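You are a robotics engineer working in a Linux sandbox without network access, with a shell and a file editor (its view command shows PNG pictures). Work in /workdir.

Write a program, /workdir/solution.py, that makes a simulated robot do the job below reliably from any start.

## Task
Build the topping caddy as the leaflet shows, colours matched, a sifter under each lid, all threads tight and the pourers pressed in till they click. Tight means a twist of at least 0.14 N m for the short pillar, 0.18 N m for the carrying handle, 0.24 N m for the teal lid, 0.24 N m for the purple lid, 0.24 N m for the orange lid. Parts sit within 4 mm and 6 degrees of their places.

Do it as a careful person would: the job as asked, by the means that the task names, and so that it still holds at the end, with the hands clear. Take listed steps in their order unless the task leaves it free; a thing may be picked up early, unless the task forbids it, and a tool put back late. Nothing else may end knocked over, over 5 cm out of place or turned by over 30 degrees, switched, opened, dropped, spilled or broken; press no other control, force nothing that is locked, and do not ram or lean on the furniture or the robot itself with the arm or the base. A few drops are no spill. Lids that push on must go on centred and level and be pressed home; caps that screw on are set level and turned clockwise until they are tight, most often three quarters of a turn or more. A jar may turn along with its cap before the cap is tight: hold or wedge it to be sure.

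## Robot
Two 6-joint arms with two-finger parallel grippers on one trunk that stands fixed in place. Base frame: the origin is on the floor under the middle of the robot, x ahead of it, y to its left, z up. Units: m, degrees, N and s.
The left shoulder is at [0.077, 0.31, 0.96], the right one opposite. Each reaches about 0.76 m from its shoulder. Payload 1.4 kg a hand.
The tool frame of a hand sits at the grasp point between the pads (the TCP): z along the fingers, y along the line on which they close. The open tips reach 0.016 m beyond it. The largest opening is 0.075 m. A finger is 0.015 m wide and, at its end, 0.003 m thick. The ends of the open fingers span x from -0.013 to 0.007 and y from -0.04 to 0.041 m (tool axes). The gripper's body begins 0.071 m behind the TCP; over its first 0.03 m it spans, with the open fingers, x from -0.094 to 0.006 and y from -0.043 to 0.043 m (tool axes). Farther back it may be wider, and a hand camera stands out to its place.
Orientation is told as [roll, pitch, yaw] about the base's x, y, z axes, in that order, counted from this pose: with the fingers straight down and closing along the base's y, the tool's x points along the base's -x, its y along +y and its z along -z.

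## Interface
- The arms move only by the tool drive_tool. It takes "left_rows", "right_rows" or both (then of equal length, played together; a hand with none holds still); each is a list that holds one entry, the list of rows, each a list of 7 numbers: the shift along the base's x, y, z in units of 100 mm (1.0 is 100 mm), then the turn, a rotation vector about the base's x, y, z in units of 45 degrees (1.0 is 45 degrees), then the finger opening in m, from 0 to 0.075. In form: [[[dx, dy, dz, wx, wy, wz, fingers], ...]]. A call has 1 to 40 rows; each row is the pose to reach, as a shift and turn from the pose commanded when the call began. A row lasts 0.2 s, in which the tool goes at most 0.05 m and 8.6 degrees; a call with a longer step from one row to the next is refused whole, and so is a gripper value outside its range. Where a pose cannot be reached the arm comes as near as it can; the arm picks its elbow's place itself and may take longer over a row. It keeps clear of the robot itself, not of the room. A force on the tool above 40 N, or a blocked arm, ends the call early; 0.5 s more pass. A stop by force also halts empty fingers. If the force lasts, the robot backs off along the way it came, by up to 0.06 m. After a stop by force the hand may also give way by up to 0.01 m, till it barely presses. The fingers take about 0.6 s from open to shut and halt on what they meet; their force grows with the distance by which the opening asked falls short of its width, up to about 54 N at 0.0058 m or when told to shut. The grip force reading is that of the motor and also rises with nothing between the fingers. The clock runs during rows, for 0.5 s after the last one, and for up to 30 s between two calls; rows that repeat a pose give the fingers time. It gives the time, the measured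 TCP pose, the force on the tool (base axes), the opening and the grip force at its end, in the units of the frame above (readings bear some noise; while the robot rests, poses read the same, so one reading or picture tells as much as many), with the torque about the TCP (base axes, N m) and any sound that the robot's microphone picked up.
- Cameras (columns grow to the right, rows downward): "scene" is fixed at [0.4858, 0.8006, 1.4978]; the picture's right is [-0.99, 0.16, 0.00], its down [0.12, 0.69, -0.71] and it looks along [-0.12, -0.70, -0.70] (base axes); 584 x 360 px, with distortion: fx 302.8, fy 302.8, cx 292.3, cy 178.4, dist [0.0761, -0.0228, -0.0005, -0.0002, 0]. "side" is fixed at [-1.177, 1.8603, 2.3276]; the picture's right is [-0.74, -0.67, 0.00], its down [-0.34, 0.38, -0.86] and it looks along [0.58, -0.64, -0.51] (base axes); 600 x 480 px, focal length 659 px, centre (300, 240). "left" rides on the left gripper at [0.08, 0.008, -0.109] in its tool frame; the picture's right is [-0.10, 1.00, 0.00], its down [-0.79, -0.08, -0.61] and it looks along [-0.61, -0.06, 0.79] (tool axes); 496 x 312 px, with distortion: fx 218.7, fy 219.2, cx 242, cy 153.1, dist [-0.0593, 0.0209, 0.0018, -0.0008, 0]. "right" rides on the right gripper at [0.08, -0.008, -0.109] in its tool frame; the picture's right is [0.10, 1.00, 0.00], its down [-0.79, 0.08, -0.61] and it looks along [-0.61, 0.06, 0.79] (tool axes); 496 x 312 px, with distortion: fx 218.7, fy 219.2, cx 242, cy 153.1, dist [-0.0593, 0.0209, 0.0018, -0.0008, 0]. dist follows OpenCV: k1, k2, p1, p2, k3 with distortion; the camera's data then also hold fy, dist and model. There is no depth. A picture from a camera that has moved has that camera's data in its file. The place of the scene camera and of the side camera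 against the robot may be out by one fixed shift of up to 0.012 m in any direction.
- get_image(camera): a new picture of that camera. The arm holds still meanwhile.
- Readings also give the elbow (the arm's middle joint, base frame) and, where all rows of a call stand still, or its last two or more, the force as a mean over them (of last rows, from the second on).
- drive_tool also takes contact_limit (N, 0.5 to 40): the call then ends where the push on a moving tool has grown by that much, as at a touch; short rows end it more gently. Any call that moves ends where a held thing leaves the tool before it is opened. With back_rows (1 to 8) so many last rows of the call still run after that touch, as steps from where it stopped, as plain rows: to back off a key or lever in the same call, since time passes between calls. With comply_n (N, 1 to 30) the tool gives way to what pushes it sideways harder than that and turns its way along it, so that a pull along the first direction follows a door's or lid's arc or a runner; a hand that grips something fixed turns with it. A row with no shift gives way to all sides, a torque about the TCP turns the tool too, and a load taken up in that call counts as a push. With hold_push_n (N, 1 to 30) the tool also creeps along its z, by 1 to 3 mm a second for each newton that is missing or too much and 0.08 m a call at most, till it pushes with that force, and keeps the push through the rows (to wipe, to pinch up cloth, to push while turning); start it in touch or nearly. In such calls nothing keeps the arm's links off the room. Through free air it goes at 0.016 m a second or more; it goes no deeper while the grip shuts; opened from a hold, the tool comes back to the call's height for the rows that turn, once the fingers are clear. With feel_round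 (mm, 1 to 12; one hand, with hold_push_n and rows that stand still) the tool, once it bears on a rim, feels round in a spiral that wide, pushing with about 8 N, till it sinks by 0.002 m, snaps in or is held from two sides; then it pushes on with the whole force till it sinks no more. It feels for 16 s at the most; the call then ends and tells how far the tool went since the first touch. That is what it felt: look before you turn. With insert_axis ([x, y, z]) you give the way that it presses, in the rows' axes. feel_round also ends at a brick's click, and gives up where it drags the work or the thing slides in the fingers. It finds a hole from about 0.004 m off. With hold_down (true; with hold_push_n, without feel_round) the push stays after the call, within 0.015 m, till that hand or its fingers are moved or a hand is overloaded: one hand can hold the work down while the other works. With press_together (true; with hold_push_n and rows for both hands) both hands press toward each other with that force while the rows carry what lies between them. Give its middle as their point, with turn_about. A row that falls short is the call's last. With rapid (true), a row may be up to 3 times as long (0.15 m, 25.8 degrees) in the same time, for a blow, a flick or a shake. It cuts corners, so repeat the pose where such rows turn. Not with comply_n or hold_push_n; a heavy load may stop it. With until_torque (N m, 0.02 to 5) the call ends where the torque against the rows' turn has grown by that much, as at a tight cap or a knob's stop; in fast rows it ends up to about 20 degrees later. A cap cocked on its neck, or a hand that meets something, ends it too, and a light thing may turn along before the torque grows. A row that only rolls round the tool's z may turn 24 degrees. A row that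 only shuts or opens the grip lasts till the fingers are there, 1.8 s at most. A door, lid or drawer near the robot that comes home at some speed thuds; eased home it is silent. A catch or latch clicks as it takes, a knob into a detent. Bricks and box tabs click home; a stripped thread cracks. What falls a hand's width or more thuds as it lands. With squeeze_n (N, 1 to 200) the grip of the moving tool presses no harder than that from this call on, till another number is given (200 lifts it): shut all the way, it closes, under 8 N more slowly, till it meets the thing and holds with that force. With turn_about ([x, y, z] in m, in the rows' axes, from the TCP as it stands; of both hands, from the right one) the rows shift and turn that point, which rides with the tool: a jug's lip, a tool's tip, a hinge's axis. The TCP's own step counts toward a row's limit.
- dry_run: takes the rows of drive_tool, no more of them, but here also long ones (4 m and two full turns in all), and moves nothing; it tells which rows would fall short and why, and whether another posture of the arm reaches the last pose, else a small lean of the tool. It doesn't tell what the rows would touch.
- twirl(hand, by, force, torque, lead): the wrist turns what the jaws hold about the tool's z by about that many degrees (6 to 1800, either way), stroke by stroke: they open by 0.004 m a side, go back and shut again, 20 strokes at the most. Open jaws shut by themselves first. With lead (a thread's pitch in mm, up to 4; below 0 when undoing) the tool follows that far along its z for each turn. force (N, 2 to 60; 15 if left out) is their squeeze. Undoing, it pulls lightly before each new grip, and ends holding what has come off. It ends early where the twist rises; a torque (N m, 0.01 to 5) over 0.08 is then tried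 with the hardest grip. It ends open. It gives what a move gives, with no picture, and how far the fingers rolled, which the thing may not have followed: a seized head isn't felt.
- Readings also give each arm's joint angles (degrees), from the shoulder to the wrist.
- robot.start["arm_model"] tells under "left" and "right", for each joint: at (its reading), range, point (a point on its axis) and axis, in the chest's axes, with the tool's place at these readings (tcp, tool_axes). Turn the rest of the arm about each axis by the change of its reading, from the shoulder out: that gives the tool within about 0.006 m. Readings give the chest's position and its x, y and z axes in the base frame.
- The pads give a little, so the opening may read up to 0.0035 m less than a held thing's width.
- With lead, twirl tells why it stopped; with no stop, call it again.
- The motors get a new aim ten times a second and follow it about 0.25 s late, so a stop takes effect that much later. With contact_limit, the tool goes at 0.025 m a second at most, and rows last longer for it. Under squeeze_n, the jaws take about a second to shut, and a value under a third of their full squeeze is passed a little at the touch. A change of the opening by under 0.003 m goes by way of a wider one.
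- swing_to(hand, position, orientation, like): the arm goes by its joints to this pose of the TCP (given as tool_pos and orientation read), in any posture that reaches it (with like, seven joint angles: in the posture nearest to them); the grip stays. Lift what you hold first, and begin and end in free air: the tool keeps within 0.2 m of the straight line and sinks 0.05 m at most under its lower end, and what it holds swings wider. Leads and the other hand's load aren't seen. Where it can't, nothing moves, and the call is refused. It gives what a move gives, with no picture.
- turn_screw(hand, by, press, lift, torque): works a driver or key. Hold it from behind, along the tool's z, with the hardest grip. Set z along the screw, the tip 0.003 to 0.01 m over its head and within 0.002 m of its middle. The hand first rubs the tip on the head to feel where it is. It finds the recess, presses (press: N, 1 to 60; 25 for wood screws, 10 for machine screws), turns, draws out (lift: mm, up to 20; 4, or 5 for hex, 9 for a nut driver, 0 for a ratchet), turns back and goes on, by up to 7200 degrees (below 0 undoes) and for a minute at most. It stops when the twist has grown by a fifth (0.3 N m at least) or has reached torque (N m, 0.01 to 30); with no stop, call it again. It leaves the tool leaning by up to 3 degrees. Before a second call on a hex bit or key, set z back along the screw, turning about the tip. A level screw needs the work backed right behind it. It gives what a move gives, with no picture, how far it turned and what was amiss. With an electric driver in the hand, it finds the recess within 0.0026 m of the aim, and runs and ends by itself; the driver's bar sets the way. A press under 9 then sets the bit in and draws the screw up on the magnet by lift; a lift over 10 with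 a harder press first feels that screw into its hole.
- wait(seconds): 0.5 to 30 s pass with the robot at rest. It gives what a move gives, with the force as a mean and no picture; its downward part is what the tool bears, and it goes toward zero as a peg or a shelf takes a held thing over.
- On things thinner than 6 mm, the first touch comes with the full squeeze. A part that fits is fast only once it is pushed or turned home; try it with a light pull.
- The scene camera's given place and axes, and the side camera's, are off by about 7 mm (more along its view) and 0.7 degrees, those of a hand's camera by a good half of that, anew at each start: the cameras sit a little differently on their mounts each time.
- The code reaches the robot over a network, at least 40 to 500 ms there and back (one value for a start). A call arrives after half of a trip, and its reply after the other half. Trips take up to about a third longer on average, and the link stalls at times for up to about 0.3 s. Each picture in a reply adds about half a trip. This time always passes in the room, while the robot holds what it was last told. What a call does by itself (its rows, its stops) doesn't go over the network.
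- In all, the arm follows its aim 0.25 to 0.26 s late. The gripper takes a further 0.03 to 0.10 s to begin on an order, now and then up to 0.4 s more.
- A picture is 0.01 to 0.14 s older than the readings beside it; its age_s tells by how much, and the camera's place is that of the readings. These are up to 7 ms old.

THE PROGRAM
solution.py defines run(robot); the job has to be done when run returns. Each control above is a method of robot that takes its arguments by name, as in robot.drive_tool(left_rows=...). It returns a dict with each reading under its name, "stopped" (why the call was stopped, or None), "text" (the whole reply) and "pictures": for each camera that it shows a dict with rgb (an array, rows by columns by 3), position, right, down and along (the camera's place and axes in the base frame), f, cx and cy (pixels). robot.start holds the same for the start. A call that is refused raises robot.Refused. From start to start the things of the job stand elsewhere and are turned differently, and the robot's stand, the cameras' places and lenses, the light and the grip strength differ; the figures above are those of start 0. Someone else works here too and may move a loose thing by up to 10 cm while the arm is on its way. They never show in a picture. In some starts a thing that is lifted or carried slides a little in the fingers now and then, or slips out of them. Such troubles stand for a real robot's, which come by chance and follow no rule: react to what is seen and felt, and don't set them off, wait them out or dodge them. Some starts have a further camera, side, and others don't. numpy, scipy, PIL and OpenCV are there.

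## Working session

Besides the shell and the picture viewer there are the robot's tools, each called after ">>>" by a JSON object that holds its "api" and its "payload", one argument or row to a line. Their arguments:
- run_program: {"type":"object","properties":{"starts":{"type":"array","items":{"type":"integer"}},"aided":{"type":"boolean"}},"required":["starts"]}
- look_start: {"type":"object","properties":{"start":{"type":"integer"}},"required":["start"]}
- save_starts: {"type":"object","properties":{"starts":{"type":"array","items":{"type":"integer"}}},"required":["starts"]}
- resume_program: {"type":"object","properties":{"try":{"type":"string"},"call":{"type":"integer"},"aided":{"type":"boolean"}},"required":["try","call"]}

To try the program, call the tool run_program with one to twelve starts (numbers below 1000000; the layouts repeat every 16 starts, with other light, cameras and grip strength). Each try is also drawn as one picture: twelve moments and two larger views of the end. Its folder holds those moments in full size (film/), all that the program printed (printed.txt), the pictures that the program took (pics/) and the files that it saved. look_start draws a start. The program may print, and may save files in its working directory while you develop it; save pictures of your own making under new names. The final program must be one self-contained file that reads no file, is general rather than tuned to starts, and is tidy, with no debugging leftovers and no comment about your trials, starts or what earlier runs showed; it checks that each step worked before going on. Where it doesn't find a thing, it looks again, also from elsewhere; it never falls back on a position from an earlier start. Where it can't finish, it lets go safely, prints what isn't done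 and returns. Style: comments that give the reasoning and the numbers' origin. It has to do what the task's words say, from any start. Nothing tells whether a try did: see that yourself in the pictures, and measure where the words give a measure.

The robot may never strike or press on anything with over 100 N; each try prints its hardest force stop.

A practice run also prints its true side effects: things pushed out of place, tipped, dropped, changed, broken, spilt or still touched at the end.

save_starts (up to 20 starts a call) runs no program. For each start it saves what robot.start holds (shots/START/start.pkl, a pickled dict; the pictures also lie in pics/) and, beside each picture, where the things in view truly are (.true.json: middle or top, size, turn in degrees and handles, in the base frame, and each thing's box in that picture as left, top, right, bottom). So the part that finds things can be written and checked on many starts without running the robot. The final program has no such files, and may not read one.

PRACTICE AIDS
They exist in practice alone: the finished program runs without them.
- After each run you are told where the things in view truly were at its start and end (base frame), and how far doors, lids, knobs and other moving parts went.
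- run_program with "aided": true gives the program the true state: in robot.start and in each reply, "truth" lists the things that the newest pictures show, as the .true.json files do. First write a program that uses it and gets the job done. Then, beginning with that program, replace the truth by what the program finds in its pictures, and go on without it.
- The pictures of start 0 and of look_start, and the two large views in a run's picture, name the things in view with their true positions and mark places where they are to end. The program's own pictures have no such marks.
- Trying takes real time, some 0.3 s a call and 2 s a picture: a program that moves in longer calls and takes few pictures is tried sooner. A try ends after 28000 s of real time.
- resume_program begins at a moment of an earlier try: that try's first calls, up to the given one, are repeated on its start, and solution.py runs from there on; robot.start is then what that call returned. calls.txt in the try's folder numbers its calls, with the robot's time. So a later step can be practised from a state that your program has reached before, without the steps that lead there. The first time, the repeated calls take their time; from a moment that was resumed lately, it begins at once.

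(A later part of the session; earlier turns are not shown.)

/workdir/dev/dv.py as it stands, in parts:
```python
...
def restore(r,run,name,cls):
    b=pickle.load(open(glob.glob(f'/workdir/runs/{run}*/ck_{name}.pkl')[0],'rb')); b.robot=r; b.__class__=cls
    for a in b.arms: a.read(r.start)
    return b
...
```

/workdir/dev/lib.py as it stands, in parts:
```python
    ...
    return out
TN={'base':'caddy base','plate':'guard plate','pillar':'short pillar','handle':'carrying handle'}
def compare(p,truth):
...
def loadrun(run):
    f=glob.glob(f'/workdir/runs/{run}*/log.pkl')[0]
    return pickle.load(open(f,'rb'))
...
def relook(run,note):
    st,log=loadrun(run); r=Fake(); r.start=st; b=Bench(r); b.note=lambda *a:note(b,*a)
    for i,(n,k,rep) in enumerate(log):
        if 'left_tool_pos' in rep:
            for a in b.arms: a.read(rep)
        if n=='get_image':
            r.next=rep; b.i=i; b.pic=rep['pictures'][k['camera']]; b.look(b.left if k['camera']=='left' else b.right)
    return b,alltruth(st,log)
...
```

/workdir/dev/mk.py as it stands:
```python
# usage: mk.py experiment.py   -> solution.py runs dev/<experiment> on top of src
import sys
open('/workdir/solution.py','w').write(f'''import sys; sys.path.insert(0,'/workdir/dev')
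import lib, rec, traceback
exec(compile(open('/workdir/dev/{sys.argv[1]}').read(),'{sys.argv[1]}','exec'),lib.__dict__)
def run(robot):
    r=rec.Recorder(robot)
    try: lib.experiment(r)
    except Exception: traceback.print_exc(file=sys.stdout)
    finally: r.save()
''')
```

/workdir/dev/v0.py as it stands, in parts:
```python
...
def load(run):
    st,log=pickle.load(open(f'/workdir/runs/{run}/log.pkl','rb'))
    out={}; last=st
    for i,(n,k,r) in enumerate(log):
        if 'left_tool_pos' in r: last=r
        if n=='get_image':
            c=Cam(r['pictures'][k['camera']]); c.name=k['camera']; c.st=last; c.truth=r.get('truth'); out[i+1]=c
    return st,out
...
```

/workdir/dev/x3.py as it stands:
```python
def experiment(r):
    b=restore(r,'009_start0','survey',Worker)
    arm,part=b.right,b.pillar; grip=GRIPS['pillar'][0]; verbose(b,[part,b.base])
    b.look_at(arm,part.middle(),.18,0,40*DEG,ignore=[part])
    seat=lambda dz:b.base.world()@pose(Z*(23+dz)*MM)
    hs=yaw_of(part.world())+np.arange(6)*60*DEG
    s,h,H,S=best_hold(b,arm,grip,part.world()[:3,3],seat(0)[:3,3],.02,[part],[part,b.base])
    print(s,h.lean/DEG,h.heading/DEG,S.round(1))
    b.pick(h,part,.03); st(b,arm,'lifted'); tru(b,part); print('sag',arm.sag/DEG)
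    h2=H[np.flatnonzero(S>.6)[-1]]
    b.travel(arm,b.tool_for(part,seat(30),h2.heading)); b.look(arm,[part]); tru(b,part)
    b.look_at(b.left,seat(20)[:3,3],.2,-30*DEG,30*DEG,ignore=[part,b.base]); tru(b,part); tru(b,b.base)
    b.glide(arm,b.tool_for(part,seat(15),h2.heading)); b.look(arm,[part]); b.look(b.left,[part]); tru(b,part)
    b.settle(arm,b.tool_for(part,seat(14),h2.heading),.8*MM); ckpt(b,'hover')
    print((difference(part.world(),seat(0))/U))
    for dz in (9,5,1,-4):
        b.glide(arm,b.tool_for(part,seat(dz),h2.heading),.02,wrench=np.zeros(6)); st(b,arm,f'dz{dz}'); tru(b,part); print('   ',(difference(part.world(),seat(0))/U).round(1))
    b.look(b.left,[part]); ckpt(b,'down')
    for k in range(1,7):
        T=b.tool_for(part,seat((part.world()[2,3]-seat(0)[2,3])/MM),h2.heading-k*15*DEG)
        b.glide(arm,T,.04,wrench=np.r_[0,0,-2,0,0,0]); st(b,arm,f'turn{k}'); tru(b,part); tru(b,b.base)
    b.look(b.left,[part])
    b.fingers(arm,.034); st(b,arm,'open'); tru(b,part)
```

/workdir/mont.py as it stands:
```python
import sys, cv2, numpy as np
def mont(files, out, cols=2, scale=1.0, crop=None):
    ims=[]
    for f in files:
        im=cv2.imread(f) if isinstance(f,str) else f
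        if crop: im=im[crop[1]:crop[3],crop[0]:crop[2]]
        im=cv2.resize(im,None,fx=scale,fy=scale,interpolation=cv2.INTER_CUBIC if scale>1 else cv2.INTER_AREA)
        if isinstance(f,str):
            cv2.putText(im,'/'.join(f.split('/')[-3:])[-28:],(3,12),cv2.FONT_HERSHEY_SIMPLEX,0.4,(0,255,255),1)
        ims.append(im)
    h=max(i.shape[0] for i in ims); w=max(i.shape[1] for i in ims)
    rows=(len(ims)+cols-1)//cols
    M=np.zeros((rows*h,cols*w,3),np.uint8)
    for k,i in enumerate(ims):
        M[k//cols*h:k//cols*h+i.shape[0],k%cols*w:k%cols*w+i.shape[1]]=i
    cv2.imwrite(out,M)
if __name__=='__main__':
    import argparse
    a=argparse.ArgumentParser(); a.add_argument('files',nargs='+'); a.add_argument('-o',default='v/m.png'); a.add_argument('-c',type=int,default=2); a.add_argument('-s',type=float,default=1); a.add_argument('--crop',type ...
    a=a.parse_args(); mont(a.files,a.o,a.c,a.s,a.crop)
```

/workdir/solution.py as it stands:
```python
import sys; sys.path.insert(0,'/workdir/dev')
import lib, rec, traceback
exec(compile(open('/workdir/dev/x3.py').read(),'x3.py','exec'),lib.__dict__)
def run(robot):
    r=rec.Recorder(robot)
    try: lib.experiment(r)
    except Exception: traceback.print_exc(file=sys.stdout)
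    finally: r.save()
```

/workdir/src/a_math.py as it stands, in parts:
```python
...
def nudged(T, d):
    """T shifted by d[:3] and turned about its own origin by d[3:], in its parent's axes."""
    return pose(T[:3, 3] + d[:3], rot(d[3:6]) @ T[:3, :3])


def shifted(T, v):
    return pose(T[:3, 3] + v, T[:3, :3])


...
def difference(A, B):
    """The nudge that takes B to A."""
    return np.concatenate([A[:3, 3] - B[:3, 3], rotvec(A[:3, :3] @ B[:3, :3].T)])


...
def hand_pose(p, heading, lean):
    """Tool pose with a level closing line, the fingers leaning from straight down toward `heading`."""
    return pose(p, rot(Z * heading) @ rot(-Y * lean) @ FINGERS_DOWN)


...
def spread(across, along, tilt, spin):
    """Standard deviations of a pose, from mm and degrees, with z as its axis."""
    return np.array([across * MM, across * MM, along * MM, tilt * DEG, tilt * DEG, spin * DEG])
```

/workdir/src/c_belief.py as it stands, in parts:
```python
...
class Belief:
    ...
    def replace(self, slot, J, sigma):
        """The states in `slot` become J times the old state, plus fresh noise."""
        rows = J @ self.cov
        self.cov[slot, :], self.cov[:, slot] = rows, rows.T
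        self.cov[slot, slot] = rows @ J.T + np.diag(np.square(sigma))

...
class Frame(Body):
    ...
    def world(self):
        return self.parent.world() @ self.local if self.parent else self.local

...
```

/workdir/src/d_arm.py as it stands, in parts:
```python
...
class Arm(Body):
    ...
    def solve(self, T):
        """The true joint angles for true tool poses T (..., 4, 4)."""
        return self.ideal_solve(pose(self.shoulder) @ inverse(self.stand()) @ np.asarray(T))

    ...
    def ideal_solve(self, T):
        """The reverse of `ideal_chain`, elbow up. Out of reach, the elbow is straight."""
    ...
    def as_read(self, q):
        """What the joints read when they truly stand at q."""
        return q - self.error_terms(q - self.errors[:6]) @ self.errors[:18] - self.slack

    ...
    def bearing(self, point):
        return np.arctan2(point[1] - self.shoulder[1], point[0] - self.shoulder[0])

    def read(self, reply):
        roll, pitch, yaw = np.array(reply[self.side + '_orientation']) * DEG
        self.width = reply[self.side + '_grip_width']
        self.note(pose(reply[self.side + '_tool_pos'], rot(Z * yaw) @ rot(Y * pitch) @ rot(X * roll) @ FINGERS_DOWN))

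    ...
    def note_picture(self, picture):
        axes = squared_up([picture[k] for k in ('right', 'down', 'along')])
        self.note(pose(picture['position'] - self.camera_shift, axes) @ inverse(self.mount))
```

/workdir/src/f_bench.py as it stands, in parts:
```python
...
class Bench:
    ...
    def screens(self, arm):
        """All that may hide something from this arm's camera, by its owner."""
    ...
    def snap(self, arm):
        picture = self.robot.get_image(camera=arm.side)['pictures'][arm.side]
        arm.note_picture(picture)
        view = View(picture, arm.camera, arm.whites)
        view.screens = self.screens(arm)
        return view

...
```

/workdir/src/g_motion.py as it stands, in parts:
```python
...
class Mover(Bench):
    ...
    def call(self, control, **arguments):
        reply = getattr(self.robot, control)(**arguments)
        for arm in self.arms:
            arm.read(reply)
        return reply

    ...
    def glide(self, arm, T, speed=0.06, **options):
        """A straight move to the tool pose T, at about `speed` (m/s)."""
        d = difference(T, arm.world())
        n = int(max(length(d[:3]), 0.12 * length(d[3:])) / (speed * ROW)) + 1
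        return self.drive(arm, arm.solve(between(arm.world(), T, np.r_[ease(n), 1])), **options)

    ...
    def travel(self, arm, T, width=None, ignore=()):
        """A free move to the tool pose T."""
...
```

```bash
cd /workdir; cat runs/010_start0/printed.txt | cut -c1-220 | head -52; python3 - <<'E'
import pickle
st,log=pickle.load(open('runs/010_start0/log.pkl','rb'))
for n,k,r in log[-9:]:
    if n=='drive_tool': print(r['right_joint angles'],r['right_tool_pos'],r['right_orientation'],[l for l in r['text'].split('\n') if 'right_' not in l and 'left_' not in l and 'chest' not in l])
E
```

```text
    see right base 284/299 s 1.0 [ 0.2  0.8 -0.3  0.   0.   0. ]
    see right pillar 56/71 s 1.2 [ 0.  -0.  -0.3 -0.1 -0.1  0.7]
0.2214672376033103 22.5 26.88047341787133 [-1.5 -1.3 -1.  -1.  -1.  -1.  -1.  -1.  -1.  -1.   0.2  0.9  1.   1.   1.   1.   1.   1.   1.   1.   1.   0.6 -0.5 -1.  -1.  -1.  -1.  -1.  -1.  -1.  -1.2 -1.4 -1.7]
    see right base 280/304 s 0.6 [ 0.1 -0.1  0.1 -0.   0.  -0.1]
    see right pillar 68/83 s 1.0 [-0.   0.1 -0.1  0.   0.   0.8]
    see right base 275/306 s 1.1 [-0.2  0.5  0.5  0.1 -0.1  0. ]
    see right pillar 63/77 s 1.4 [ 0.6  0.5 -0.2  0.   0.1  1.3]
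  lifted z 47.5 head 26.7 w [-0.72 -0.11  0.48  0.01 -0.19  0.  ] F [0.9, -0.2, -1.6] [0.01, 0.01, 0.01] grip 0.025 54.2  
   pillar belief-truth [-3.6 -2.4 -0.3] truth [0.446, -0.104, 0.795] -113.0 1 belief yaw -84 tilt 0.8
sag [-0.007 -0.113 -0.046 -0.169  0.049 -0.1  ]
    see right base 413/415 s 6.0 [ 0.9  1.3 -1.4 -0.2  0.4 -0. ]
    see right pillar 61/78 s 1.6 [-0.1 -0.1 -0.2 -0.8  0.1 -0.3]
   pillar belief-truth [-0.7  0.3 -0.8] truth [0.475, 0.059, 0.824] -61.0 0 belief yaw -33 tilt 0.5
    see left base 230/288 s 1.4 [ 0.5 -0.8  1.  -0.  -0.1 -0. ]
   pillar belief-truth [0.3 1.4 1.2] truth [0.472, 0.056, 0.818] -61.0 1 belief yaw -33 tilt 0.9
   base belief-truth [-3.4 -3.8  0.1] truth [0.478, 0.062, 0.757] -89.0 0 belief yaw -90 tilt 0.0
    see right base 433/438 s 6.8 [ 2.4  3.5  1.5  0.3 -0.1  0.1]
    see right pillar 47/78 s 0.8 [-0.  -0.  -0.1 -0.2  0.   0. ]
    see left base 220/268 s 1.7 [-0.3 -0.6  0.2  0.   0.  -0. ]
   pillar belief-truth [-1.4 -0.5 -0.8] truth [0.473, 0.057, 0.804] -61.0 1 belief yaw -33 tilt 0.8
## checkpoint hover call 19 t=112.5
[ 0.899 -0.202 15.148  0.052 -0.203 56.67 ]
  dz9 z 54.0 head 78.4 w [43.84 30.86  5.34 -7.93 10.11  2.82] F [-0.9, -1.6, 0.4] [0.0, -0.01, -0.01] grip 0.025 53.8  
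   pillar belief-truth [-1.9 -1.9 -1. ] truth [0.476, 0.059, 0.802] -61.0 1 belief yaw -33 tilt 0.1
    [-0.5 -1.   9.3  0.1 -0.1 56.9]
  dz5 z 54.5 head 78.4 w [-10.39  -7.05  -2.63   1.91  -2.45  -0.71] F [-1.1, -1.5, -0.4] [-0.02, 0.06, 0.02] grip 0.025 53.9  
   pillar belief-truth [-1.6 -0.4 -0.5] truth [0.477, 0.059, 0.802] -61.0 1 belief yaw -33 tilt 0.3
    [ 0.8  0.6  9.8  0.2 -0.2 57. ]
  dz1 z 48.7 head 78.3 w [-32.71 -23.28  -4.44   5.96  -7.55  -2.11] F [1.7, 0.7, 0.0] [-0.05, 0.35, -0.02] grip 0.0249 54.6  
   pillar belief-truth [-2.4 -1.9 -1.3] truth [0.478, 0.062, 0.797] -60.0 0 belief yaw -33 tilt 0.3
    [ 1.   2.1  4.1  0.2 -0.3 56.9]
  dz-4 z 48.2 head 78.3 w [-12.21  -8.65  -3.36   2.3   -2.9   -0.8 ] F [-2.2, -0.3, 0.9] [0.01, -0.11, -0.04] grip 0.0248 54.2  
   pillar belief-truth [-2.6 -1.7 -1.8] truth [0.478, 0.062, 0.797] -59.0 0 belief yaw -33 tilt 0.5
    [ 0.9  2.3  3.6  0.3 -0.5 56.9]
    see left base 215/259 s 1.2 [ 0.1 -0.4  0.1  0.  -0.   0. ]
## checkpoint down call 24 t=119.0
  turn1 z 48.2 head 63.4 w [ 9.22  6.75 -0.42 -1.9   2.22  0.5 ] F [-1.4, -1.4, -0.1] [0.18, -0.07, 0.02] grip 0.0221 54.2  
   pillar belief-truth [-0.6 -1.  -1.7] truth [0.477, 0.062, 0.797] -57.0 0 belief yaw -48 tilt 1.0
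   base belief-truth [-2.4 -3.9  0.2] truth [0.477, 0.062, 0.757] -89.0 0 belief yaw -90 tilt 0.0
  turn2 z 48.4 head 48.5 w [ 8.58  6.69 -0.61 -1.8   2.13  0.28] F [1.7, 0.7, 1.4] [0.01, 0.0, 0.04] grip 0.0221 54.0  
   pillar belief-truth [-0.4 -1.4 -1.5] truth [0.477, 0.062, 0.797] -72.0 0 belief yaw -63 tilt 0.9
   base belief-truth [-2.4 -3.9  0.2] truth [0.477, 0.062, 0.757] -89.0 0 belief yaw -90 tilt 0.0
  turn3 z 48.7 head 33.5 w [-5.85 -4.85 -2.05  1.06 -1.27 -0.11] F [0.7, -0.3, 1.4] [0.07, -0.11, 0.03] grip 0.0221 54.1  
   pillar belief-truth [ 0.3 -1.6 -1.3] truth [0.477, 0.062, 0.797] -87.0 0 belief yaw -78 tilt 0.7
   base belief-truth [-2.4 -3.9  0.2] truth [0.477, 0.062, 0.757] -89.0 0 belief yaw -90 tilt 0.0
  turn4 z 48.5 head 18.5 w [-6.75 -5.9  -2.06  1.31 -1.48 -0.02] F [-1.4, -2.7, 0.1] [0.25, -0.16, 0.03] grip 0.0221 54.1  
   pillar belief-truth [-0.5 -2.  -0.4] truth [0.478, 0.062, 0.796] -102.0 0 belief yaw -93 tilt 0.7
   base belief-truth [-2.4 -3.9  0.2] truth [0.477, 0.062, 0.757] -89.0 0 belief yaw -90 tilt 0.0
  turn5 z 48.7 head 3.6 w [-1.15 -0.59 -1.56  0.09 -0.09 -0.08] F [-0.6, 0.1, 1.8] [-0.03, -0.16, 0.06] grip 0.0221 54.4  
   pillar belief-truth [ 0.1 -2.7 -0.3] truth [0.478, 0.062, 0.796] -116.0 0 belief yaw -108 tilt 0.8
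   base belief-truth [-2.4 -3.9  0.2] truth [0.477, 0.062, 0.757] -89.0 0 belief yaw -90 tilt 0.0
  turn6 z 35.4 head -11.4 w [-13.   -12.2   -0.7    2.87  -3.18   0.44] F [4.0, 2.3, 1.5] [-0.27, 0.29, 0.01] grip 0.0221 54.3  
[38.0, 67.5, 0.0, 44.4, 50.1, 78.3, -20.8] [0.4813, 0.0522, 0.7845] [4.3, -21.0, 59.8] ['time_s: 121.5', "right joints allow a turn about the tool's z of: [140.0, -100.0]"]
[38.7, 65.6, 0.0, 48.4, 46.2, 84.5, -6.3] [0.4814, 0.0523, 0.7841] [3.2, -20.3, 45.4] ['time_s: 123.4', "right joints allow a turn about the tool's z of: [120.0, -110.0]"]
[39.6, 65.7, 0.0, 48.0, 46.5, 91.0, 8.1] [0.4819, 0.0524, 0.7838] [1.9, -19.7, 30.9] ['time_s: 125.3', "right joints allow a turn about the tool's z of: [110.0, -130.0]"]
[40.3, 67.0, 0.0, 45.3, 49.3, 97.3, 22.6] [0.4824, 0.0526, 0.7837] [0.6, -19.7, 16.4] ['time_s: 127.2', "right joints allow a turn about the tool's z of: [90.0, -140.0]"]
[40.9, 70.2, 0.0, 38.8, 55.5, 102.7, 37.4] [0.4833, 0.0524, 0.7842] [-0.4, -20.0, 1.8] ['time_s: 129.0', "right joints allow a turn about the tool's z of: [80.0, -160.0]"]
[41.5, 79.2, 0.0, 22.8, 69.7, 107.4, 52.9] [0.4755, 0.0457, 0.7725] [-3.8, -18.8, -12.1] ['time_s: 131.0', "right joints allow a turn about the tool's z of: [60.0, 0.0]"]
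[41.6, 78.2, 0.0, 23.1, 68.6, 107.5, 53.4] [0.4803, 0.0508, 0.7805] [-2.2, -20.0, -13.0] ['time_s: 132.9', "right joints allow a turn about the tool's z of: [60.0, 0.0]"]
```

View /workdir/runs/010_start0/film.png

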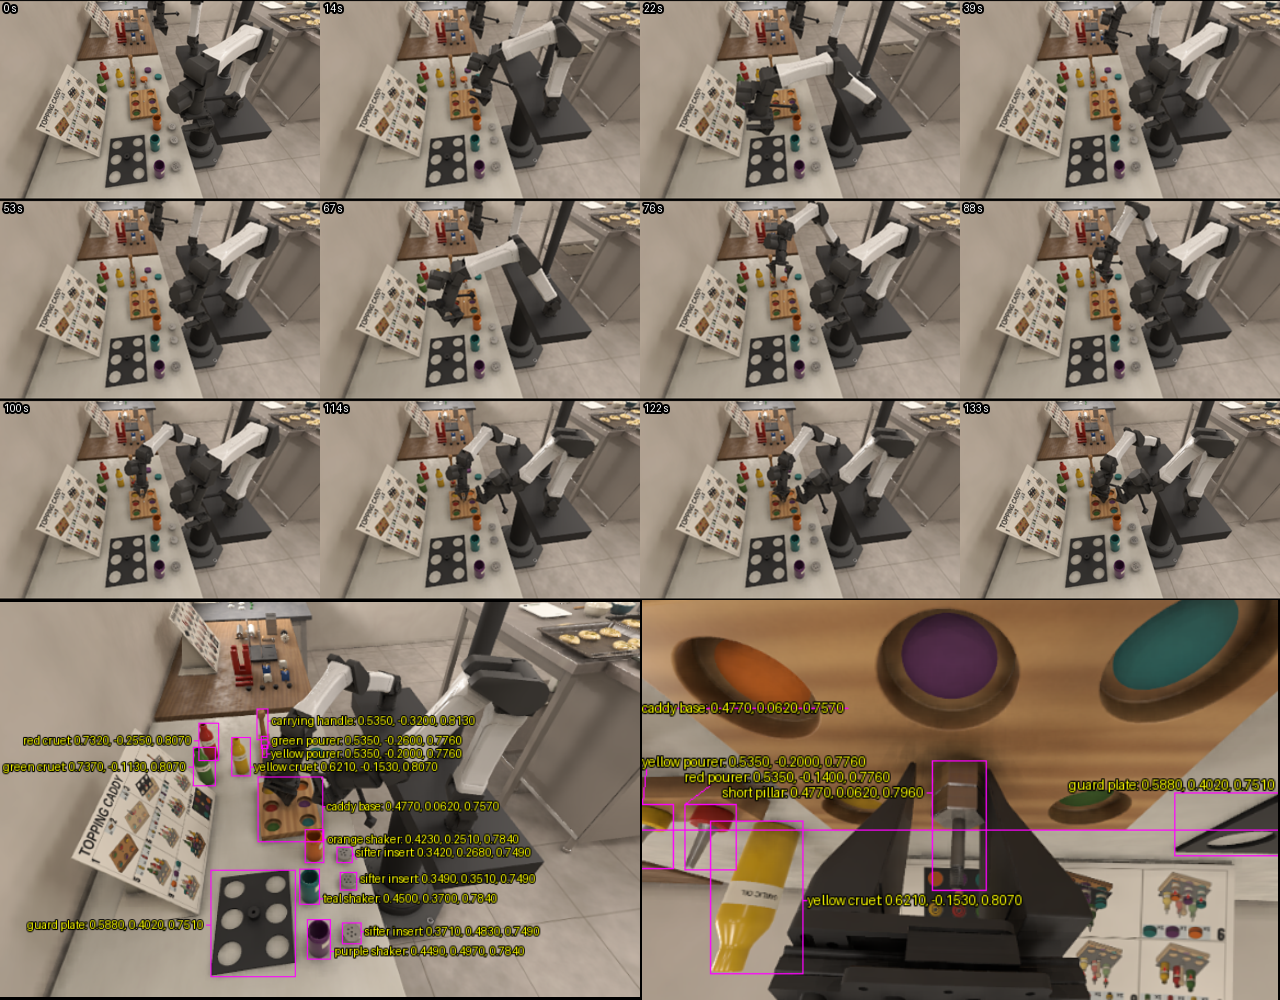

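```bash
cd /workdir/dev; cat > an4.py <<'E'
from lib import *
st,log=loadrun('010_start0')
class F: start=st
b=restore(F(),'009_start0','survey',Worker); a=b.right; C=a.command
for i,(n,k,r) in enumerate(log):
    if 'right_rows' in k: C=nudged(C,np.array(k['right_rows'][0][-1][:6])*np.repeat([.1,45*DEG],3))
    t=[t['centre'] for t in r.get('truth',[]) if t['name']=='short pillar']
    if n=='drive_tool':
        a.read(r); print(i,r['time_s'],list(k)[0][:5],len(list(k.values())[0][0]),np.delete(r['right_joint angles'],2),'cmd',(a.ideal_solve(C)/DEG).round(1),(difference(C,a.reading)/U).round(1),t)
    else:
        p=r['pictures'][k['camera']]
        if k['camera']=='right': a.note_picture(p); print(i,'pic',p['age_s'],(a.joints/DEG).round(1),t)
print(a.errors[:18].reshape(3,6)/DEG,a.errors[18:]/U)
E
python3 an4.py
```

```text
0 85.1 right 15 [ 26.4  23.8 111.6  19.3  88.4   2.4] cmd [ 26.4  23.9 111.9  18.9  88.6   2.2] [-0.  -0.6 -1.7 -0.2 -0.1  0.1] [[0.449, -0.102, 0.768]]
1 pic 0.034 [ 26.4  23.9 111.5  19.3  88.4   2.4] [[0.449, -0.102, 0.768]]
2 88.4 right 7 [25.1 36.  99.7 25.8 87.9  0.9] cmd [25.  36.4 99.6 26.1 87.8  0.7] [-0.6 -1.1 -2.2 -0.2  0.5  0.2] [[0.449, -0.102, 0.768]]
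3 pic 0.046 [25.1 36.1 99.7 25.8 87.9  0.9] [[0.449, -0.102, 0.768]]
4 90.6 right 3 [25.1 39.2 99.3 23.4 88.   0.9] cmd [25.  39.5 99.  23.5 87.8  1. ] [ 0.6 -0.3 -1.   0.1  0.2 -0.1] [[0.449, -0.102, 0.768]]
5 92.5 right 5 [25.2 43.3 98.5 20.2 88.   1. ] cmd [25.1 43.5 98.5 20.  87.8  1.2] [-0.1 -0.3 -2.   0.1  0.2 -0.3] [[0.449, -0.102, 0.768]]
6 93.8 right 1 [25.2 43.3 98.5 20.2 87.9  1. ] cmd [25.1 43.5 98.5 20.  87.8  1.2] [-0.  -0.5 -1.8  0.1  0.2 -0.3] [[0.449, -0.102, 0.769]]
7 95.7 right 5 [25.  39.8 97.2 25.8 87.7  1.2] cmd [25.  39.1 96.9 25.4 87.7  1.1] [ 5.1  2.1  6.3  0.6 -1.1  0. ] [[0.446, -0.104, 0.795]]
8 pic 0.036 [25.  39.8 97.2 25.7 87.7  1.2] [[0.446, -0.104, 0.795]]
9 100.0 right 13 [ 37.6  72.9  26.9  67.1  73.9 -36.3] cmd [ 37.7  72.9  26.7  66.7  73.7 -36.4] [ 0.4  2.7  0.4  0.4 -0.2  0.2] [[0.482, 0.065, 0.835]]
10 pic 0.024 [ 37.5  73.   26.7  67.2  73.9 -36.3] [[0.475, 0.059, 0.824]]
11 105.0 left_ 16 [ 37.6  72.9  27.7  66.9  73.9 -36.3] cmd [ 37.7  72.9  26.7  66.7  73.7 -36.4] [ 2.4  4.2  4.6  0.8 -0.7  0.3] [[0.472, 0.056, 0.818]]
13 107.1 right 3 [ 37.3  70.7  35.1  60.6  73.4 -35.8] cmd [ 37.   71.1  33.5  61.   73.4 -35.8] [ 4.4  1.   4.3  0.6 -0.6 -0.3] [[0.473, 0.057, 0.804]]
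14 pic 0.032 [ 37.1  70.9  35.1  60.8  73.3 -35.8] [[0.473, 0.057, 0.804]]
16 109.9 right 2 [ 37.2  72.   32.9  61.2  73.4 -35.8] cmd [ 36.9  71.7  32.7  60.8  73.3 -36.2] [ 3.9  0.3  3.7  0.6 -0.8  0.1] [[0.477, 0.059, 0.804]]
17 111.2 right 2 [ 37.   71.   34.9  60.5  73.4 -36.4] cmd [ 36.9  70.3  34.6  60.3  73.3 -36.3] [ 4.1  1.8  8.4  0.9 -1.  -0.2] [[0.476, 0.057, 0.804]]
18 112.5 right 2 [ 37.2  70.8  34.6  60.4  73.5 -35.8] cmd [ 37.1  70.2  34.2  60.2  73.4 -35.8] [ 3.4  2.5  7.8  0.8 -0.9 -0. ] [[0.477, 0.059, 0.808]]
19 114.0 right 3 [ 37.2  70.5  36.5  59.   73.2 -36.1] cmd [ 37.3  71.1  35.1  59.5  73.2 -36.3] [ 1.8  2.5  1.7  0.3 -0.3  0.2] [[0.476, 0.059, 0.802]]
20 115.6 right 3 [ 37.3  71.1  35.4  59.5  73.3 -36. ] cmd [ 37.4  71.2  35.4  58.7  73.3 -36.1] [ 1.6  2.1 -1.   0.3 -0.5  0.1] [[0.477, 0.059, 0.802]]
21 117.2 right 4 [ 37.4  71.8  35.3  58.7  73.4 -35.9] cmd [ 37.4  71.3  36.4  57.9  73.5 -36. ] [ 0.2 -0.4 -0.7 -0.  -0.3  0.1] [[0.478, 0.062, 0.797]]
22 119.0 right 4 [ 37.3  71.3  36.3  57.9  73.2 -35.9] cmd [ 37.2  71.3  37.1  57.   73.5 -36.3] [ 1.5 -0.8 -3.5 -0.2 -0.5  0.3] [[0.478, 0.062, 0.797]]
24 121.5 right 5 [ 38.   67.5  44.4  50.1  78.3 -20.8] cmd [ 38.   67.6  44.4  51.2  79.1 -20.9] [-3.1 -4.6 -1.8 -1.4  0.5 -0.1] [[0.477, 0.062, 0.797]]
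25 123.4 right 5 [38.7 65.6 48.4 46.2 84.5 -6.3] cmd [38.8 65.8 48.1 47.7 85.1 -6.2] [-3.7 -4.3 -2.1 -1.3  0.8 -0.2] [[0.477, 0.062, 0.797]]
26 125.3 right 5 [39.6 65.7 48.  46.5 91.   8.1] cmd [39.6 66.1 48.2 47.6 91.3  8.3] [-5.2 -4.5 -4.9 -1.2  1.2 -0.2] [[0.477, 0.062, 0.797]]
27 127.2 right 5 [40.3 67.  45.3 49.3 97.3 22.6] cmd [40.3 67.4 45.5 50.4 97.3 22.9] [-5.6 -4.1 -5.  -1.   1.3 -0.2] [[0.478, 0.062, 0.796]]
28 129.0 right 5 [ 40.9  70.2  38.8  55.5 102.7  37.4] cmd [ 41.   70.6  38.9  56.7 102.8  37.9] [-5.9 -3.1 -5.2 -1.   1.3 -0.3] [[0.478, 0.062, 0.796]]
29 131.0 right 5 [ 41.5  79.2  22.8  69.7 107.4  52.9] cmd [ 41.6  78.5  22.7  69.3 107.2  53.4] [ 2.7  4.4  7.5  1.  -0.9 -0.3] [[0.477, 0.062, 0.796]]
31 132.9 right 1 [ 41.6  78.2  23.1  68.6 107.5  53.4] cmd [ 41.6  78.5  22.7  69.3 107.2  53.4] [-2.1 -0.7 -0.5 -0.2  0.6  0.1] [[0.477, 0.062, 0.796]]
[[ 0.155 -0.206 -0.407 -3.753  1.16  -2.423]
 [ 0.     0.043  0.008  0.285  0.56   0.   ]
 [ 0.     0.     0.    -0.    -0.    -0.   ]] [-23.297   1.439  -2.156   0.068  -0.613   0.   ]
```

```bash
cd /workdir/dev; cat > x4.py <<'E'
def experiment(r):
    b=restore(r,'009_start0','survey',Worker); arm=b.right
    c=b.base.world()[:3,3]
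    def peek(label):
        v=b.snap(arm); cov=np.diag(spread(4,4,1,1)**2); f=v.fit(BASE.edges,b.base.world(),cov,[s for o,g in v.screens.items() if o is not b.base for s in g])
        print(label,'%d/%d'%(f.matched,f.shown),(f.nudge/U).round(2),(arm.joints/DEG).round(1))
    for h,lean,turn in((65,22,40),(65,30,0),(65,22,-40),(70,40,40),(70,22,0),(65,40,-30),(65,22,40)):
        T=hand_pose(c+Z*h*MM,arm.bearing(c)+turn*DEG,lean*DEG)
        b.travel(arm,hand_pose([.42,-.1,.88],.4,.4)); b.travel(arm,T); print(lean,turn)
        peek(' 0'); peek(' 1'); b.call('wait',seconds=2); peek(' 2')
        b.glide(arm,shifted(T,-Z*.012),.02); peek(' down'); b.glide(arm,T,.02); peek(' up')
E
python3 mk.py x4.py
```

```text
(no output)
```

>>> {"api": "resume_program", "payload": {
  "try": "009_start0",
  "call": 36
}}

```text
start 0: the program ran to its end; ended at 85 s after 1 calls; force stops 0; side effects: none; picture: runs/011_start0/film.png
truly, at the start (base frame, m): caddy base middle [0.478, 0.062, 0.757], turned -89.0 degrees; guard plate middle [0.588, 0.402, 0.751], turned -92.0 degrees; green cruet middle [0.737, -0.113, 0.807], turned -141.0 degrees; red cruet middle [0.732, -0.255, 0.807], turned -139.0 degrees; yellow cruet middle [0.621, -0.153, 0.807], turned -144.0 degrees; teal shaker middle [0.45, 0.37, 0.784], turned -65.0 degrees; sifter insert middle [0.342, 0.268, 0.749], turned -85.0 degrees; purple shaker middle [0.449, 0.497, 0.784], turned -83.0 degrees; sifter insert middle [0.349, 0.351, 0.749], turned -70.0 degrees; orange shaker middle [0.423, 0.251, 0.784], turned -62.0 degrees; sifter insert middle [0.371, 0.483, 0.749], turned -46.0 degrees; short pillar middle [0.449, -0.102, 0.768], turned -113.0 degrees; carrying handle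 middle [0.535, -0.32, 0.813], turned -90.0 degrees; green pourer middle [0.535, -0.26, 0.776], turned -90.0 degrees; red pourer middle [0.535, -0.14, 0.776], turned -90.0 degrees; yellow pourer middle [0.535, -0.2, 0.776], turned -90.0 degrees
truly, at the end (base frame, m): caddy base middle [0.478, 0.062, 0.757], turned -89.0 degrees; guard plate middle [0.588, 0.402, 0.751], turned -92.0 degrees; green cruet middle [0.737, -0.113, 0.807], turned -141.0 degrees; red cruet middle [0.732, -0.255, 0.807], turned -139.0 degrees; yellow cruet middle [0.621, -0.153, 0.807], turned -144.0 degrees; teal shaker middle [0.45, 0.37, 0.784], turned -65.0 degrees; sifter insert middle [0.342, 0.268, 0.749], turned -85.0 degrees; purple shaker middle [0.449, 0.497, 0.784], turned -83.0 degrees; sifter insert middle [0.349, 0.351, 0.749], turned -70.0 degrees; orange shaker middle [0.423, 0.251, 0.784], turned -62.0 degrees; sifter insert middle [0.371, 0.483, 0.749], turned -46.0 degrees; short pillar middle [0.449, -0.102, 0.768], turned -113.0 degrees; carrying handle middle [0.535, -0.32, 0.813], turned -90.0 degrees; green pourer middle [0.535, -0.26, 0.776], turned -90.0 degrees; red pourer middle [0.535, -0.14, 0.776], turned -90.0 degrees; yellow pourer middle [0.535, -0.2, 0.776], turned -90.0 degrees
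Traceback (most recent call last):
  File "solution.py", line 6, in run
    try: lib.experiment(r)
         ~~~~~~~~~~~~~~^^^
  File "x4.py", line 9, in experiment
    if crop: im=im[crop[1]*scale:crop[3]*scale,crop[0]*scale:crop[2]*scale]
                                                      ^^^^^^^^^^^^^^^
  File "/workdir/src/g_motion.py", line 163, in travel
    raise Trouble(f'out of the {arm.side} arm\'s reach')
lib.Trouble: out of the right arm's reach
```

```bash
cd /workdir/dev; python3 - <<'E'
s=open('x4.py').read()
s=s.replace("for h,lean,turn in((65,22,40),(65,30,0),(65,22,-40),(70,40,40),(70,22,0),(65,40,-30),(65,22,40)):\n        T=hand_pose(c+Z*h*MM,arm.bearing(c)+turn*DEG,lean*DEG)",
"for q3,turn in((28,40),(45,40),(65,40),(28,0),(60,0),(35,-30)):\n        Ts=np.array([hand_pose(c+Z*.068,arm.bearing(c)+turn*DEG,l*DEG) for l in range(60)]); lean=np.abs(arm.as_read(arm.solve(Ts))[:,2]/DEG-q3).argmin(); T=Ts[lean]")
open('x4.py','w').write(s)
E
```

```text
(no output)
```

>>> {"api": "resume_program", "payload": {
  "try": "009_start0",
  "call": 36
}}

```text
start 0: the program ran to its end; ended at 179 s after 60 calls; force stops 0; side effects: none; picture: runs/012_start0/film.png
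truly, at the start (base frame, m): caddy base middle [0.478, 0.062, 0.757], turned -89.0 degrees; guard plate middle [0.588, 0.402, 0.751], turned -92.0 degrees; green cruet middle [0.737, -0.113, 0.807], turned -141.0 degrees; red cruet middle [0.732, -0.255, 0.807], turned -139.0 degrees; yellow cruet middle [0.621, -0.153, 0.807], turned -144.0 degrees; teal shaker middle [0.45, 0.37, 0.784], turned -65.0 degrees; sifter insert middle [0.342, 0.268, 0.749], turned -85.0 degrees; purple shaker middle [0.449, 0.497, 0.784], turned -83.0 degrees; sifter insert middle [0.349, 0.351, 0.749], turned -70.0 degrees; orange shaker middle [0.423, 0.251, 0.784], turned -62.0 degrees; sifter insert middle [0.371, 0.483, 0.749], turned -46.0 degrees; short pillar middle [0.449, -0.102, 0.768], turned -113.0 degrees; carrying handle middle [0.535, -0.32, 0.813], turned -90.0 degrees; green pourer middle [0.535, -0.26, 0.776], turned -90.0 degrees; red pourer middle [0.535, -0.14, 0.776], turned -90.0 degrees; yellow pourer middle [0.535, -0.2, 0.776], turned -90.0 degrees
truly, at the end (base frame, m): caddy base middle [0.478, 0.062, 0.757], turned -89.0 degrees; guard plate middle [0.588, 0.402, 0.751], turned -92.0 degrees; green cruet middle [0.737, -0.113, 0.807], turned -141.0 degrees; red cruet middle [0.732, -0.255, 0.807], turned -139.0 degrees; yellow cruet middle [0.621, -0.153, 0.807], turned -144.0 degrees; teal shaker middle [0.45, 0.37, 0.784], turned -65.0 degrees; sifter insert middle [0.342, 0.268, 0.749], turned -85.0 degrees; purple shaker middle [0.449, 0.497, 0.784], turned -83.0 degrees; sifter insert middle [0.349, 0.351, 0.749], turned -70.0 degrees; orange shaker middle [0.423, 0.251, 0.784], turned -62.0 degrees; sifter insert middle [0.371, 0.483,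 0.749], turned -46.0 degrees; short pillar middle [0.449, -0.102, 0.768], turned -113.0 degrees; carrying handle middle [0.535, -0.32, 0.813], turned -90.0 degrees; red pourer middle [0.535, -0.14, 0.776], turned -90.0 degrees; yellow pourer middle [0.535, -0.2, 0.776], turned -90.0 degrees; teal lid middle [0.349, -0.194, 0.751], turned -118.0 degrees
 -6.88 -13.32  -1.79   2.28   0.1 ] [ 37.4  74.4  25.   66.7  72.9 -38.6]
 1 416/420 [3.54 4.51 1.18 0.1  0.02 0.07] [ 37.4  74.5  25.3  66.8  73.  -38.6]
 2 418/421 [3.67 4.48 1.24 0.09 0.01 0.07] [ 37.4  74.5  25.3  66.8  73.  -38.6]
 down 423/429 [2.18 3.43 0.13 0.02 0.14 0.02] [ 37.4  72.9  30.7  63.2  72.7 -38.8]
 up 414/417 [-4.89 -2.33 -9.68 -1.27  1.72  0.02] [ 37.4  78.2  21.   69.7  72.7 -38.3]
28 40
 0 400/405 [0.57 1.96 0.08 0.1  0.09 0.07] [ 36.4  65.2  43.   54.2  69.3 -38.4]
 1 400/405 [0.57 1.93 0.08 0.1  0.08 0.06] [ 36.4  65.2  43.   54.2  69.3 -38.4]
 2 401/404 [0.53 1.89 0.11 0.09 0.08 0.06] [ 36.4  65.2  43.   54.2  69.3 -38.4]
 down 404/411 [0.58 1.78 0.14 0.09 0.11 0.09] [ 36.5  65.6  46.5  50.5  69.3 -38.3]
 up 408/412 [ 0.94  1.59  0.63  0.08  0.04 -0.05] [ 36.2  65.7  43.7  54.2  69.1 -38.4]
38 40
 0 410/421 [-0.02  1.95 -0.29  0.09  0.09  0.12] [ 34.2  56.8  63.9  35.3  62.  -37.1]
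 1 409/421 [-0.02  1.92 -0.29  0.09  0.1   0.11] [ 34.2  56.8  63.9  35.3  62.  -37.1]
 2 412/421 [ 0.09  1.82 -0.23  0.09  0.08  0.11] [ 34.2  56.8  63.9  35.3  62.  -37.1]
 down 394/420 [ 0.29  1.92 -0.41  0.09  0.08  0.13] [ 34.1  58.3  64.1  33.9  61.7 -37.4]
 up 399/414 [ 0.14  2.17 -0.13  0.16  0.09  0.16] [ 34.   57.   65.   34.4  61.8 -37. ]
20 0
 0 552/554 [ -8.62  -5.29 -10.88  -1.37   1.89   0.07] [39.1 74.1 26.2 63.7 87.9  0.9]
 1 557/564 [1.99 3.7  0.68 0.16 0.14 0.09] [39.1 74.1 26.8 63.7 87.9  0.9]
 2 558/566 [2.33 3.88 1.16 0.2  0.05 0.08] [39.1 74.  26.8 63.7 87.9  0.9]
 down 560/570 [1.67 3.1  0.91 0.16 0.07 0.01] [39.1 71.8 31.7 59.5 87.7  0.7]
 up 555/564 [2.35 3.53 1.07 0.13 0.04 0.09] [39.1 73.5 27.9 62.8 88.   1.2]
29 0
 0 534/536 [-0.23  1.4  -0.15  0.14  0.17  0.02] [39.2 57.6 58.6 37.5 87.7  1.1]
 1 535/536 [-0.23  1.38 -0.19  0.14  0.18  0.02] [39.2 57.6 58.6 37.5 87.7  1.1]
 2 531/534 [-0.05  1.51  0.12  0.16  0.11  0.08] [39.2 57.6 58.6 37.5 87.7  1.1]
 down 532/542 [-0.05  1.6  -0.19  0.16  0.12  0.07] [38.8 58.5 61.7 34.6 87.6  0.8]
 up 547/554 [-0.55  1.73 -0.05  0.15  0.11  0.16] [38.8 57.9 60.4 37.1 87.6  1.3]
23 -30
 0 507/512 [ 0.5   1.95  0.4   0.21 -0.01  0.01] [40.4 68.7 35.9 58.8 99.6 30.1]
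 1 507/511 [ 0.24  1.72  0.1   0.16  0.03 -0.01] [40.4 68.7 35.9 58.8 99.6 30.1]
 2 513/516 [ 0.57  1.91  0.44  0.21 -0.02 -0.02] [40.4 68.7 35.9 58.8 99.6 30.1]
 down 524/529 [-0.12  2.53 -0.07  0.2  -0.03  0.13] [40.4 69.9 39.1 55.8 99.8 30.4]
 up 514/520 [ 0.15  2.6   0.27  0.19 -0.01  0.09] [40.3 69.3 36.1 59.  99.7 30.1]
```

```bash
cd /workdir; cat runs/012_start0/printed.txt | head -12
```

```text
23 40
 0 421/424 [-10.56  -6.88 -13.32  -1.79   2.28   0.1 ] [ 37.4  74.4  25.   66.7  72.9 -38.6]
 1 416/420 [3.54 4.51 1.18 0.1  0.02 0.07] [ 37.4  74.5  25.3  66.8  73.  -38.6]
 2 418/421 [3.67 4.48 1.24 0.09 0.01 0.07] [ 37.4  74.5  25.3  66.8  73.  -38.6]
 down 423/429 [2.18 3.43 0.13 0.02 0.14 0.02] [ 37.4  72.9  30.7  63.2  72.7 -38.8]
 up 414/417 [-4.89 -2.33 -9.68 -1.27  1.72  0.02] [ 37.4  78.2  21.   69.7  72.7 -38.3]
28 40
 0 400/405 [0.57 1.96 0.08 0.1  0.09 0.07] [ 36.4  65.2  43.   54.2  69.3 -38.4]
 1 400/405 [0.57 1.93 0.08 0.1  0.08 0.06] [ 36.4  65.2  43.   54.2  69.3 -38.4]
 2 401/404 [0.53 1.89 0.11 0.09 0.08 0.06] [ 36.4  65.2  43.   54.2  69.3 -38.4]
 down 404/411 [0.58 1.78 0.14 0.09 0.11 0.09] [ 36.5  65.6  46.5  50.5  69.3 -38.3]
 up 408/412 [ 0.94  1.59  0.63  0.08  0.04 -0.05] [ 36.2  65.7  43.7  54.2  69.1 -38.4]
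```

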